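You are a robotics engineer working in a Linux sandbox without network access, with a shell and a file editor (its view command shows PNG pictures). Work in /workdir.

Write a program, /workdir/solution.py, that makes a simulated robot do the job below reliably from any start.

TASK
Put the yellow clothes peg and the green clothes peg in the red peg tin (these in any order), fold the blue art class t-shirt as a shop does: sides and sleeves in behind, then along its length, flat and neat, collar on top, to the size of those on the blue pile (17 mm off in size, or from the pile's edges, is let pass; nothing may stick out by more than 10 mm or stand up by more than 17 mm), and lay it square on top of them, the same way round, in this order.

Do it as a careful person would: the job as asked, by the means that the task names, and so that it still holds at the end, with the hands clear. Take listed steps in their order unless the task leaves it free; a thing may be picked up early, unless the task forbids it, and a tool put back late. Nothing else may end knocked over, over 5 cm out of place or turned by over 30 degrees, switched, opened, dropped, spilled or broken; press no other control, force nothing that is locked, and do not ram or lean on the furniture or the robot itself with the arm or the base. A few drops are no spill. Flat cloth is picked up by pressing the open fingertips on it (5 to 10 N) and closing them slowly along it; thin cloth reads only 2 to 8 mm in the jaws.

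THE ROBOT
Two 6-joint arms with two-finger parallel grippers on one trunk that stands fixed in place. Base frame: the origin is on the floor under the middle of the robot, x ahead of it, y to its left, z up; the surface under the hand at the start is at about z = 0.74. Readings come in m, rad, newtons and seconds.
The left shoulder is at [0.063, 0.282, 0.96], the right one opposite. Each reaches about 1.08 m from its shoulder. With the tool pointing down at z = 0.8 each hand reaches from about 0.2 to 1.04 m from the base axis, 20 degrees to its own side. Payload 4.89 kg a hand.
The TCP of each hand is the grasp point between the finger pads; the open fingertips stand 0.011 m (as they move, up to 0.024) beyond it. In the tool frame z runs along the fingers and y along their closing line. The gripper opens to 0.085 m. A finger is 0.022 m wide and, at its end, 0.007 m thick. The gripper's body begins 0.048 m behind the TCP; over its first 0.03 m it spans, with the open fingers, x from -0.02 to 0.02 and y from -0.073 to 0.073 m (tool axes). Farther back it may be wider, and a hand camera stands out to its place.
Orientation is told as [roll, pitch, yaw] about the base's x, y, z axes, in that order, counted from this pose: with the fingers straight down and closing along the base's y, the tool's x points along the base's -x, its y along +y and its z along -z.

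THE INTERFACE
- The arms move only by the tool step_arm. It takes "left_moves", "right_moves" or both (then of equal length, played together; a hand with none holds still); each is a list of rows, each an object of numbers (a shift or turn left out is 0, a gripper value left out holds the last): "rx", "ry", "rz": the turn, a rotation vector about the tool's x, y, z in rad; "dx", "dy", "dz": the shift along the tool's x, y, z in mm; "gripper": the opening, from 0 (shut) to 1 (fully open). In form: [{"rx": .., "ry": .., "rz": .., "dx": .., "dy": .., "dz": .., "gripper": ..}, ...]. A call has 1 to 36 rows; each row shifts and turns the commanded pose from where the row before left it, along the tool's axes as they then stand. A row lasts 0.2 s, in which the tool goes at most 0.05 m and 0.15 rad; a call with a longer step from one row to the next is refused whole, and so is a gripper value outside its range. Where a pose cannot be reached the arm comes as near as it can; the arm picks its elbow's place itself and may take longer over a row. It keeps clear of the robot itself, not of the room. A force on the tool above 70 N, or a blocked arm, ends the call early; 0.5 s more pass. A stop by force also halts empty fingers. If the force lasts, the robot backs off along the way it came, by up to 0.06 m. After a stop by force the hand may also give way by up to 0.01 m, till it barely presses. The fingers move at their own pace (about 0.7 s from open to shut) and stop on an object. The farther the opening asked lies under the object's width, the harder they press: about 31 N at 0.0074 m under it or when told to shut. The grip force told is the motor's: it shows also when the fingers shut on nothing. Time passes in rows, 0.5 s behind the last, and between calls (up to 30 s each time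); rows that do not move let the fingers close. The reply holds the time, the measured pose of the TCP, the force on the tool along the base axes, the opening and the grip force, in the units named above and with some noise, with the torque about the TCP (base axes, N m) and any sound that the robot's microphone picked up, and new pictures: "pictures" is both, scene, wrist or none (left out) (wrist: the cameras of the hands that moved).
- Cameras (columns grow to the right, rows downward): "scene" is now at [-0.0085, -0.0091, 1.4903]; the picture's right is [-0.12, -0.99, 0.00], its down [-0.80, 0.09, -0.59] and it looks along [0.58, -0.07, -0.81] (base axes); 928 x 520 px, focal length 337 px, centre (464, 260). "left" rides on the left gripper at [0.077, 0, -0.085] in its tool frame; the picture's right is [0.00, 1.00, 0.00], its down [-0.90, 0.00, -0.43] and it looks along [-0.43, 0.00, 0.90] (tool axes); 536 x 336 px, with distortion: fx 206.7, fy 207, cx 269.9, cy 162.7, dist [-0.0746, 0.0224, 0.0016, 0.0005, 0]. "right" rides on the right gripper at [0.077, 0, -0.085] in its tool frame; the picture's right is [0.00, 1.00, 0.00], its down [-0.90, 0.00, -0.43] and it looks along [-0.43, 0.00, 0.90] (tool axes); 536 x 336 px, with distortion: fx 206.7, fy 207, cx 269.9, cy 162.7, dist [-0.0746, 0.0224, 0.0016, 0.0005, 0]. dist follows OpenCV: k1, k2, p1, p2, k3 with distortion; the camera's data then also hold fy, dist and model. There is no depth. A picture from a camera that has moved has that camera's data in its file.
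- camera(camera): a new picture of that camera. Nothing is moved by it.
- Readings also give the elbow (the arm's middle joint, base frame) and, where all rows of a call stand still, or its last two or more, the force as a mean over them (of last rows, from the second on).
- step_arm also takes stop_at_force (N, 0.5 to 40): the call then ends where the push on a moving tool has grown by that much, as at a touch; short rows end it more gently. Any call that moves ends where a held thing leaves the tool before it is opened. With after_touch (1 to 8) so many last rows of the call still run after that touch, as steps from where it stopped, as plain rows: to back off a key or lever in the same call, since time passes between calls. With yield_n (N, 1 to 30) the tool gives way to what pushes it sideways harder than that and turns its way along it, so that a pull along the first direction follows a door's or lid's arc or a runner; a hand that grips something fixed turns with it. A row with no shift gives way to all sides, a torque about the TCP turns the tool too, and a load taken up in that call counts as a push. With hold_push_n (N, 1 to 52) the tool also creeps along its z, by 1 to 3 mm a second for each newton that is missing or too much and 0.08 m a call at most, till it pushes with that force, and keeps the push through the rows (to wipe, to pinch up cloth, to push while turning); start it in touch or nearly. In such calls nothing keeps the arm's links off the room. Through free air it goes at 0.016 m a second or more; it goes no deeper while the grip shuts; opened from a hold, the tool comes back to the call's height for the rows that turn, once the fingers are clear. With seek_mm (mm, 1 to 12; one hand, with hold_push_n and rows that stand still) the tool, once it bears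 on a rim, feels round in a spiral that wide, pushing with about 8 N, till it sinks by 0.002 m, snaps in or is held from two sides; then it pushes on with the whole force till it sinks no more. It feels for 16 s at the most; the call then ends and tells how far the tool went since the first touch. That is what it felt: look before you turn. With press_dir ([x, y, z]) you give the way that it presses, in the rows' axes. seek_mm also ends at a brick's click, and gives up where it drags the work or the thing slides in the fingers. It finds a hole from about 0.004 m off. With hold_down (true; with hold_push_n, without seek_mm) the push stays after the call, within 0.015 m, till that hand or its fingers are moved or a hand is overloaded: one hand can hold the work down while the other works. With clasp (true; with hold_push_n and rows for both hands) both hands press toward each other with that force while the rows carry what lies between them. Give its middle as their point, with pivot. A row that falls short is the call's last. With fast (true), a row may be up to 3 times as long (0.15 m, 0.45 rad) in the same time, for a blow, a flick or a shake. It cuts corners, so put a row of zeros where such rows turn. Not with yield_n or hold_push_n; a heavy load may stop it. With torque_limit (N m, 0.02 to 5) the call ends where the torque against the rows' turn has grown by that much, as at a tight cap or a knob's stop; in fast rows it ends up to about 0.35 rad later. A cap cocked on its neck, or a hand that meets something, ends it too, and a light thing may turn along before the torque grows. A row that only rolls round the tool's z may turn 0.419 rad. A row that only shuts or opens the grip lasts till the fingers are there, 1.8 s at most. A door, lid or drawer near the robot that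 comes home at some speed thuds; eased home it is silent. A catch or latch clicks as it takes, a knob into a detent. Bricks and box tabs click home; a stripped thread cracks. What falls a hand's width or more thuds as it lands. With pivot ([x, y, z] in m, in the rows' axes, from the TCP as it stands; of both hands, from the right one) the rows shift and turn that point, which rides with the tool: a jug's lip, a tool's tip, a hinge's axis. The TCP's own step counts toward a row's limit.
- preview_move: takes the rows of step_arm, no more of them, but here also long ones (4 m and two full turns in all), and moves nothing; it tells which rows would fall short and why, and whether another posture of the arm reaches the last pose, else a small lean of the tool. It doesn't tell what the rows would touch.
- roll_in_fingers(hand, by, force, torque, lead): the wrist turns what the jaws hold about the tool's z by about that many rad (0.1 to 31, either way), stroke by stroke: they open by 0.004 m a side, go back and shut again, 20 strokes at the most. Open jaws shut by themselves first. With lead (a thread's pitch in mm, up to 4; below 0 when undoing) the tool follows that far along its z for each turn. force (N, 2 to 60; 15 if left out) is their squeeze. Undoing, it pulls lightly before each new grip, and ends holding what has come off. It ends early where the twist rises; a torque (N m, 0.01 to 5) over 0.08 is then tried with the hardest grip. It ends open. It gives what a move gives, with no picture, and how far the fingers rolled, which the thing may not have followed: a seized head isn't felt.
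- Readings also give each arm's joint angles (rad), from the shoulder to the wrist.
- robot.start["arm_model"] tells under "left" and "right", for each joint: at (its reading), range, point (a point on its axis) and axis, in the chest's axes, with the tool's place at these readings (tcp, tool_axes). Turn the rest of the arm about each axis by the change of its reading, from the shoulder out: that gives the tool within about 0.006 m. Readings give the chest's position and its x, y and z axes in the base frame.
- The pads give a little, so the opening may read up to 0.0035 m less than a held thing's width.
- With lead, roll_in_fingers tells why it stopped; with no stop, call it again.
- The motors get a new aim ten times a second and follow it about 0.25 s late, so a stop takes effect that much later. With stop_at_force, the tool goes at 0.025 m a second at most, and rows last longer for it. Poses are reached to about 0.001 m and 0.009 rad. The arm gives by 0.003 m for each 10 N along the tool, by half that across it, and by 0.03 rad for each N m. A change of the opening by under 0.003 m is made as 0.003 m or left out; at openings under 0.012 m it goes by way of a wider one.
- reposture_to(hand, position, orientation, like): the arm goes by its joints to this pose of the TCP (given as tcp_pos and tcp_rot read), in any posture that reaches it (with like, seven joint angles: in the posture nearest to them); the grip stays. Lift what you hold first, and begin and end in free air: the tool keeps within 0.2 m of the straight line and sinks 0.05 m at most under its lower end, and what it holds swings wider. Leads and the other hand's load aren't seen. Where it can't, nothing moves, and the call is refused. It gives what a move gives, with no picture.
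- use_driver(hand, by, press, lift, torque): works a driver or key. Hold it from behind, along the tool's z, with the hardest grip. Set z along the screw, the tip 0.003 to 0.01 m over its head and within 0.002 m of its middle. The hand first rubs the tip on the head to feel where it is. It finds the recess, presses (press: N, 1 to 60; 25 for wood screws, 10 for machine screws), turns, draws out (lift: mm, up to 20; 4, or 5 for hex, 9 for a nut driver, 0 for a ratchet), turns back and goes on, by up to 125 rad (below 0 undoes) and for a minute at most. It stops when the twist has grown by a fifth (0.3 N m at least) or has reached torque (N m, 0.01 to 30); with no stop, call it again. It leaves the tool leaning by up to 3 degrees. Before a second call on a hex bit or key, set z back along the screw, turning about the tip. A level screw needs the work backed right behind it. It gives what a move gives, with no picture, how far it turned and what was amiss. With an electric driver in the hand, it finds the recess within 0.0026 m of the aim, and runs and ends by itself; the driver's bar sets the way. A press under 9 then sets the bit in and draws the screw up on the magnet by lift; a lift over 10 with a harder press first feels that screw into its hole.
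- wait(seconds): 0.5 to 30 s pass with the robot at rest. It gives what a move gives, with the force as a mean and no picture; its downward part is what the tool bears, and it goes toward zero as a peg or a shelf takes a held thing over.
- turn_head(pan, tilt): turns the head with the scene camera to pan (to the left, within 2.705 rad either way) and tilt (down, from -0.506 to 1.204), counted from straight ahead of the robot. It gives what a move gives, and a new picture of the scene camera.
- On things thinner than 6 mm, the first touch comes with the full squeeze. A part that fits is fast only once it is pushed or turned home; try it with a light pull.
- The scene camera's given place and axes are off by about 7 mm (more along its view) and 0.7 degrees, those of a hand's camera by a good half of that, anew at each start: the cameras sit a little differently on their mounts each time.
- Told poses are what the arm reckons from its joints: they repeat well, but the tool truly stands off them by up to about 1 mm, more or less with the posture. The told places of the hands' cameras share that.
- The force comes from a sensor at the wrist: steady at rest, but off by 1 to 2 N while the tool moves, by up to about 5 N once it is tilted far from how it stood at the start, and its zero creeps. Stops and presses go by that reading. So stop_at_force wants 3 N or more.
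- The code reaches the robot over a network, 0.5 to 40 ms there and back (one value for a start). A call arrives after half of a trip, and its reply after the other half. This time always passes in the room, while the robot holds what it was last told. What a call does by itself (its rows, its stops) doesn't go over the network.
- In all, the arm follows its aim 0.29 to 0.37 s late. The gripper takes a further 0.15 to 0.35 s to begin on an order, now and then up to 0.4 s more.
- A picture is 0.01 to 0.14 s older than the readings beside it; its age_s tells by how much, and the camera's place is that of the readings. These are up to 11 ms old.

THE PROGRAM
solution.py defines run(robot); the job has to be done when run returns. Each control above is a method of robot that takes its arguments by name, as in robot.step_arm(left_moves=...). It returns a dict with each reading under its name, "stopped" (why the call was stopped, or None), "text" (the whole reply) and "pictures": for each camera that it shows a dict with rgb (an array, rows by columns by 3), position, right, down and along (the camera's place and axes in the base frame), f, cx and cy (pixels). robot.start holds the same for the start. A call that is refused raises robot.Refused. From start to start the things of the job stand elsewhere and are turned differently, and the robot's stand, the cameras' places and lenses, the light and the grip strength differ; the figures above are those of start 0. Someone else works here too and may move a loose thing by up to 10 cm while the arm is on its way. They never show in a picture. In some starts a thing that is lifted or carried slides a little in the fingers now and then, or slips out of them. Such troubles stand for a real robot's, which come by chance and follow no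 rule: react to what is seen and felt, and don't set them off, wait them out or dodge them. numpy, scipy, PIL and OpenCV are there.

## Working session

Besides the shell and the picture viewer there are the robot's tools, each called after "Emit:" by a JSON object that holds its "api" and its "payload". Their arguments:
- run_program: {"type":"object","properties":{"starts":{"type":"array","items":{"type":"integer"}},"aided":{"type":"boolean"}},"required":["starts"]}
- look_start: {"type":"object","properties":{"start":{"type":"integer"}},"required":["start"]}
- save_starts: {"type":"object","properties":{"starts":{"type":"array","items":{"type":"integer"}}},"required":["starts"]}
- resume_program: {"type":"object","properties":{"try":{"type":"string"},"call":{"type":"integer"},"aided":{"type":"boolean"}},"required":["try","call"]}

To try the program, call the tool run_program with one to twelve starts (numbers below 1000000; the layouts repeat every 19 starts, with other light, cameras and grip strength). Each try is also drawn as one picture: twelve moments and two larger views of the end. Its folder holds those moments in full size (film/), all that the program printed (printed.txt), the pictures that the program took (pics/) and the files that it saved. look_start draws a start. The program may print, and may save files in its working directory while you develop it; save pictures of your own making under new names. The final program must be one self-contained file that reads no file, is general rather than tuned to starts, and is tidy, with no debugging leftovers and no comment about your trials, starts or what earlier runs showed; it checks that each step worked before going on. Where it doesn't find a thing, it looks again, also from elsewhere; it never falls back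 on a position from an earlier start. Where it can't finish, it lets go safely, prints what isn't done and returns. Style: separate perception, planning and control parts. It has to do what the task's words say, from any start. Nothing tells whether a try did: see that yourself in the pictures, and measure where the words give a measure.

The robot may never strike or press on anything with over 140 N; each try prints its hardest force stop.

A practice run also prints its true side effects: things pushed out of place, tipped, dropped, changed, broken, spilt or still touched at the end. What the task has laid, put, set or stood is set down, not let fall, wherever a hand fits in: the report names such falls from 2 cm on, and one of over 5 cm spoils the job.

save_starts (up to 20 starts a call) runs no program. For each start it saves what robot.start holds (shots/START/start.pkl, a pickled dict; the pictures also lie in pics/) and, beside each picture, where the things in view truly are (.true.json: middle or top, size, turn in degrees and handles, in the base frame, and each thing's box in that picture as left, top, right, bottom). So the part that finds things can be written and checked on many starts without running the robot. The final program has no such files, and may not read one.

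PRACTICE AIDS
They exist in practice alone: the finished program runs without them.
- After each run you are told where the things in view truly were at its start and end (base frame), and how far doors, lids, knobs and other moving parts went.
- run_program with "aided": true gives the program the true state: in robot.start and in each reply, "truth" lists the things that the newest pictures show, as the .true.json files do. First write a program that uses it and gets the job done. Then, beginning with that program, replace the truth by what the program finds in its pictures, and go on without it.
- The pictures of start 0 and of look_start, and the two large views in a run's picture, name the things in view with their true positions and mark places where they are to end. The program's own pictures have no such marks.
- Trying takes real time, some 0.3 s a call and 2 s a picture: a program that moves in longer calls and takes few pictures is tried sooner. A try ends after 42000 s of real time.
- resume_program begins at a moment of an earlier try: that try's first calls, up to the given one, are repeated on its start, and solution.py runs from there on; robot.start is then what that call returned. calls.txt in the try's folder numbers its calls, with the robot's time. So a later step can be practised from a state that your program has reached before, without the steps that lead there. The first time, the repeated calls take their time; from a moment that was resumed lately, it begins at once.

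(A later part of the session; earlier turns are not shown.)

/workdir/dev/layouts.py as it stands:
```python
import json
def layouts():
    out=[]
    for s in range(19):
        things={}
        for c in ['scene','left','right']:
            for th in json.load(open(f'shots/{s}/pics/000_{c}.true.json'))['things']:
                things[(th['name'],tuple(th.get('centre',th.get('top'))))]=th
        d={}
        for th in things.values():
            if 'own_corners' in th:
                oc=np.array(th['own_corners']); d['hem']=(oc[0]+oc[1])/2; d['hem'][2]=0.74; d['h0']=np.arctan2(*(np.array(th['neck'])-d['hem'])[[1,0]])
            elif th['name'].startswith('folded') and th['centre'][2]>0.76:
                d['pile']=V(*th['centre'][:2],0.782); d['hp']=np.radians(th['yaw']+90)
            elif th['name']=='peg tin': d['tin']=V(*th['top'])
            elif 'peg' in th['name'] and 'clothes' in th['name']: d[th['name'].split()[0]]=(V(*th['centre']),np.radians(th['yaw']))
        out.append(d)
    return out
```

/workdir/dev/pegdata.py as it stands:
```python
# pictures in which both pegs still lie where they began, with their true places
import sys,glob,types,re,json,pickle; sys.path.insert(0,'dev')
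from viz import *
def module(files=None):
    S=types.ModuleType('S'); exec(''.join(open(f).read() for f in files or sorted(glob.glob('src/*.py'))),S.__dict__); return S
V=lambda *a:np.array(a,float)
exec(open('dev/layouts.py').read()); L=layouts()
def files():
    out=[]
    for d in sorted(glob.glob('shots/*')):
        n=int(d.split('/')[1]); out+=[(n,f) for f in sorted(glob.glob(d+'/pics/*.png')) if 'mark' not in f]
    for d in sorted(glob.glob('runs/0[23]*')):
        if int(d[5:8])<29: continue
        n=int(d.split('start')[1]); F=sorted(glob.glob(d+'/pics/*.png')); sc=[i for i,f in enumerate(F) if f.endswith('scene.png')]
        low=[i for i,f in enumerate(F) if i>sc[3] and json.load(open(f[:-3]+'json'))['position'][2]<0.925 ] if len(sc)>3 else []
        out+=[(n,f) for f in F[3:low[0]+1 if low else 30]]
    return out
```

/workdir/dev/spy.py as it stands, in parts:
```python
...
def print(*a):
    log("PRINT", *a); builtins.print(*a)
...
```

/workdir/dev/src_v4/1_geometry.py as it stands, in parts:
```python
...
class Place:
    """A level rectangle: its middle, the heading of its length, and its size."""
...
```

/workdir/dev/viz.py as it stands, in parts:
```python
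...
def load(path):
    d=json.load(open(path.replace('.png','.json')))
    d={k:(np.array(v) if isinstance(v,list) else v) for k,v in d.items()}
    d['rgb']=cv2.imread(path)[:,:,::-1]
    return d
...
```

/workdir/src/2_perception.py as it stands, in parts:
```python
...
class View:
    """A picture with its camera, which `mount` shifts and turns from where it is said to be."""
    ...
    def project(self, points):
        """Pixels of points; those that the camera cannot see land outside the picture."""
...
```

View /workdir/view/a.png

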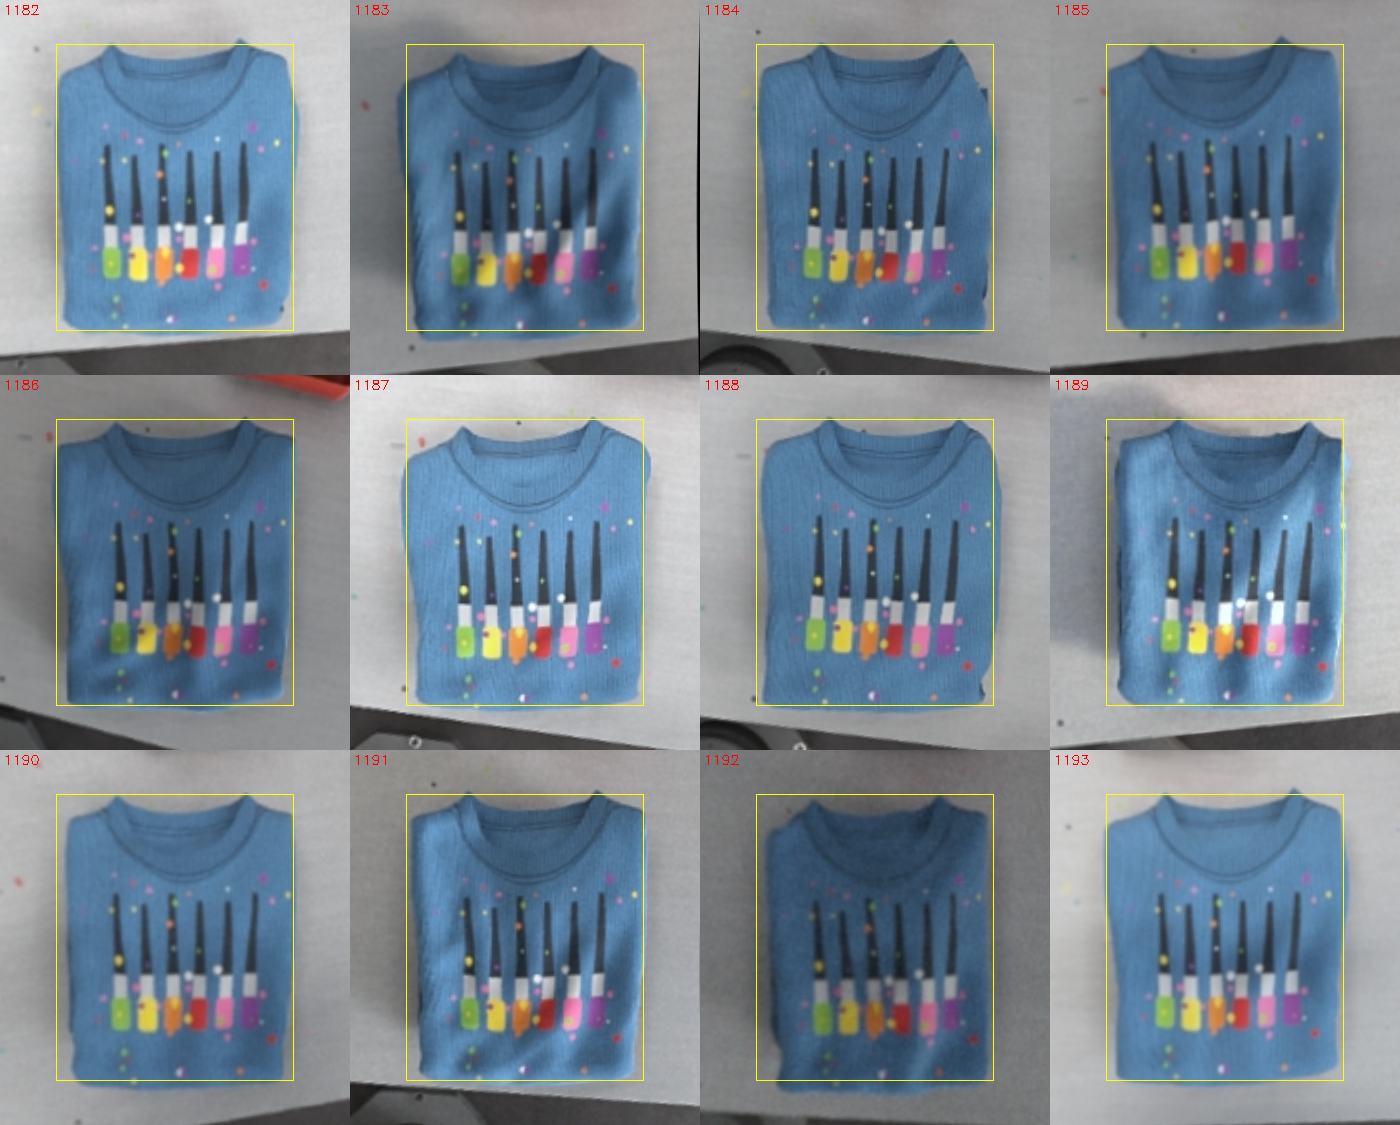

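```bash
cd /workdir && export OMP_NUM_THREADS=1 && python dev/rep5.py 042 "1189:0.58,-0.332,-96" v && python - <<'E'
import sys,glob; sys.path.insert(0,'dev')
from pegdata import *
S=module(); pile=S.Place((0.58,-0.332,0.80),np.radians(-6),0.229,0.189); ims=[]
for f in sorted(glob.glob('runs/042_start1189/pics/*_right.png'))[-2:]:
    v=S.View(load(f)); u,w=v.project(pile.middle).astype(int); im=cv2.imread(f)[max(w-105,0):w+105,u-110:u+110]; ims.append(cv2.resize(im,(660,630),interpolation=cv2.INTER_CUBIC))
cv2.imwrite('view/a.png',np.hstack(ims))
E
ls runs/042_start1189/film
```

```text
 17(0.98,14)  20(0.97, 6)  22(0.99,26)  16(0.98,12)  18(0.93, 5)  25(0.97,10)  28(0.93,15)
 18(0.98,12)  21(0.98, 9)  21(0.99,12)  20(0.98, 9)  19(0.97, 5)  20(0.97, 6)  52(0.93,20)
 16(0.98, 7)  20(0.99, 9)  22(0.99, 6)  25(0.98, 6)  22(0.96, 6)  19(0.98, 6)  19(0.94, 7)
 17(0.99, 7)  21(0.99, 5)  23(0.97, 5)  26(0.99, 6)  25(0.99, 6)  20(0.99, 5)  19(0.95, 9)
 20(0.99,25)  24(0.99,16)  28(0.99,11)  26(0.98, 6)  24(0.99,25)  20(0.98, 6)  52(0.93,35)
 26(0.98,16)  29(0.98,11)  29(0.99,15)  26(0.97, 5)  22(0.98, 9)  22(0.98, 7)  37(0.94,34)
 27(0.97, 7)  29(0.99, 7)  27(0.94, 5)  25(0.93, 4)  22(0.95, 6)  22(0.96, 4)  23(0.94,26)
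 25(0.98,11)  25(0.96, 6)  26(0.84, 3)  23(0.87, 4)  19(0.94, 6)  20(0.90, 5)  52(0.90, 6)
1189 edges-pile mm near +4 far +1 left -6 right +4 | size +5 -2 | print over pile top: med 22 max 52 (n=41)
     triangulated near edge beyond the pile: mean +0.3 max +3.6 at height 13
00_0s.png
01_25s.png
02_51s.png
03_68s.png
04_83s.png
05_100s.png
06_127s.png
07_152s.png
08_187s.png
09_226s.png
10_271s.png
11_314s.png
```

View /workdir/view/a.png

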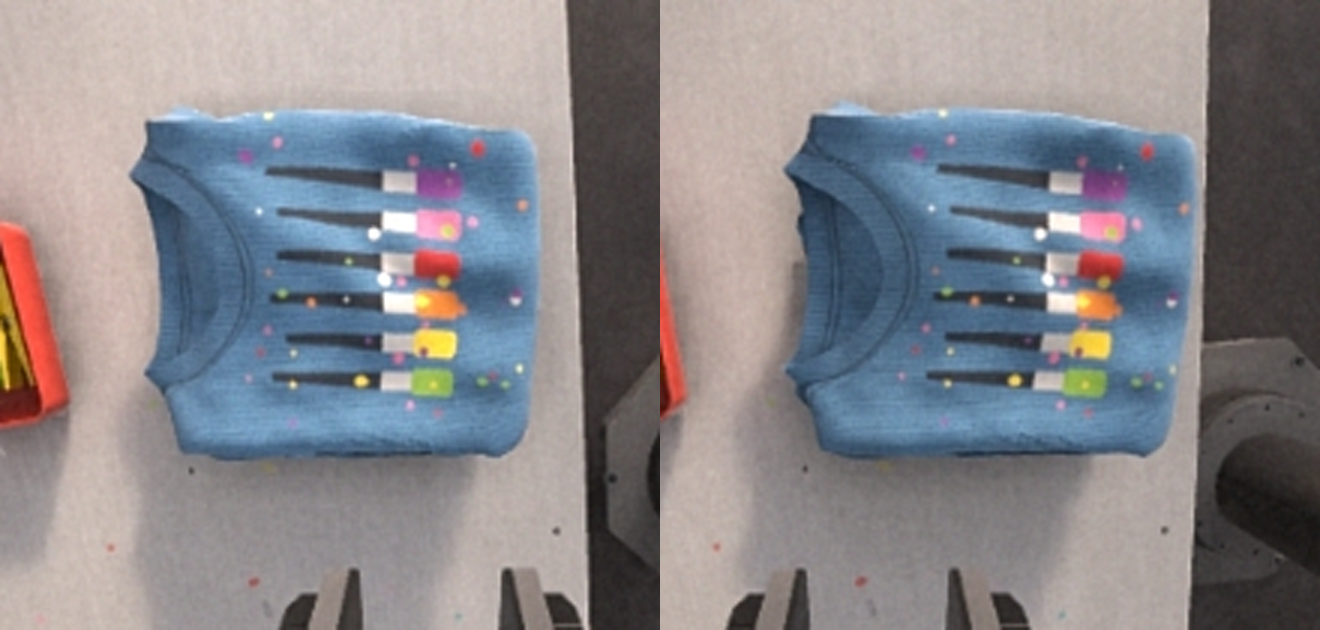

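View /workdir/runs/042_start1189/film.png

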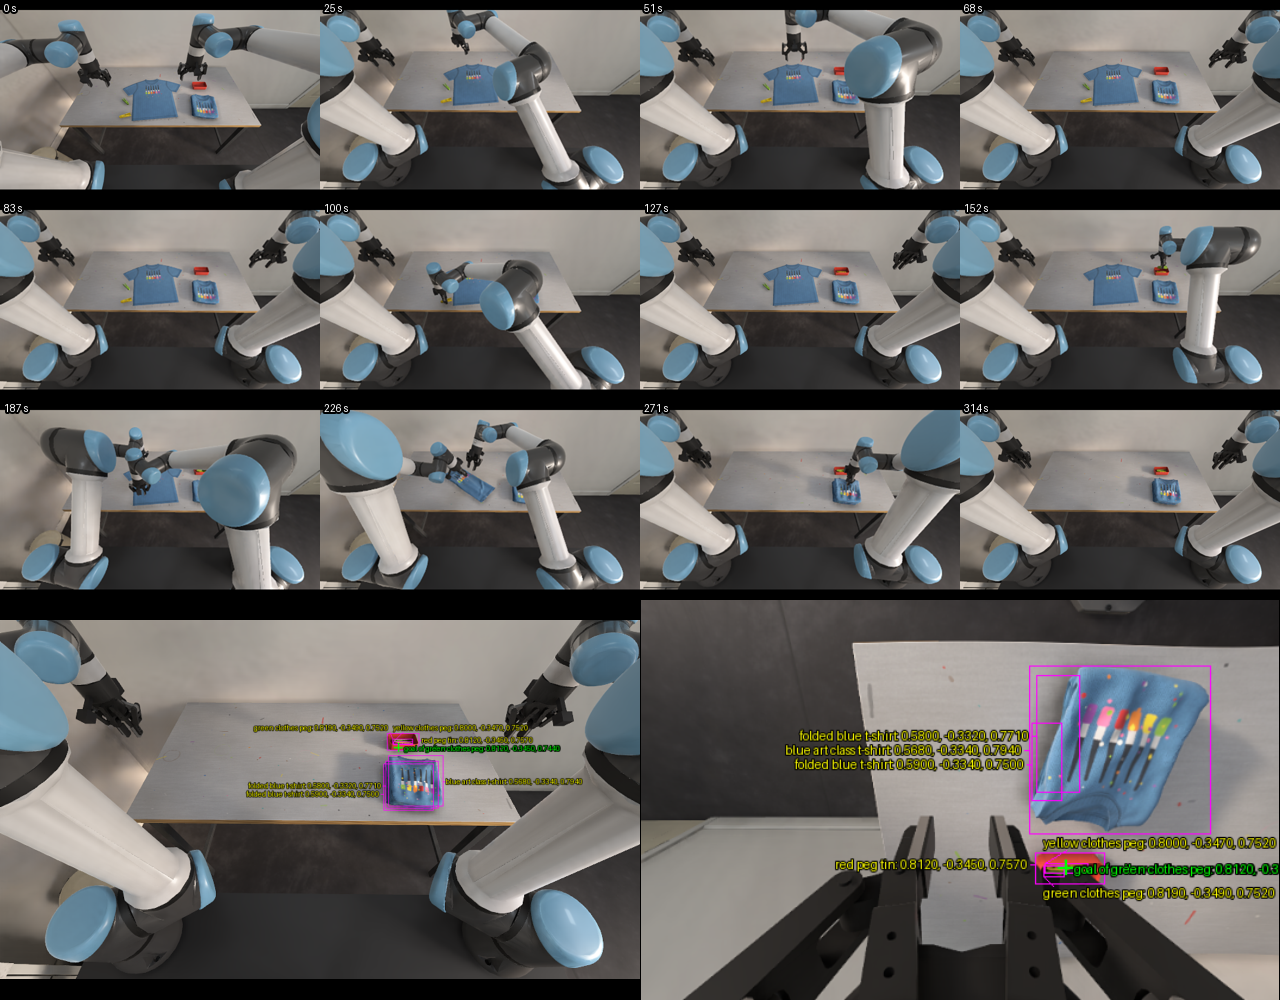

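```bash
cd /workdir && cmp solution.py runs/042_start1193/solution.py && cmp solution.py runs/040_start1159/solution.py && echo "same file as tried" && grep -nE 'open\(|truth|pickle|imwrite|imread|np\.load|np\.save|\.json|TODO|debug' solution.py; grep -n 'print(' solution.py; grep -n '#' solution.py | grep -v '====' ; python - <<'E'
import ast,re
s=open('solution.py').read(); t=ast.parse(s)
names=[n.name for n in ast.walk(t) if isinstance(n,(ast.FunctionDef,ast.ClassDef))]+[x.id for n in t.body if isinstance(n,ast.Assign) for g in n.targets for x in ast.walk(g) if isinstance(x,ast.Name)]
print('unused:',[n for n in set(names) if len(re.findall(r'\b'+n+r'\b',s))<2])
E
```

```text
same file as tried
1220:        print("Done: the pegs are in the tin and the t-shirt lies folded on the pile.")
1222:        print(f"Stopped, as {trouble}.  Not done: {'; '.join(to_do) or 'take the hands away'}.")
1226:            print(f"The hands could not be taken away, as {further}.")
18:# Geometry
85:# Perception
88:# Hue range (degrees) and least saturation of the colours that matter.
95:# Rough outlines (ahead, left) to search for; the true sizes are measured afterwards.
432:# Planning: where the arms have room
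440:STAND_EDGE = np.array([0.17, 0.797])  # x and z of the front edge of the robot's stand
574:# Planning: the pegs
639:# Planning: the folds
648:    BULGE = 0.01  # what the rounded folds add to the width
691:    SPREAD = 0.036  # from the strip's middle line to each hand
692:    BEND = 0.005  # the length that the rounded fold takes up
694:    ROLL_LEEWAY = range(-30, 25, 2)  # in degrees
805:# Control
809:HOLDS_CLOTH, HOLDS_LAYERS, HOLDS_PEG = 0.0015, 0.0043, 0.007  # the least that the shut jaws then read
933:# The job
948:    # ---- Finding things
1030:    # ---- The pegs
1125:    # ---- The t-shirt
unused: []
```

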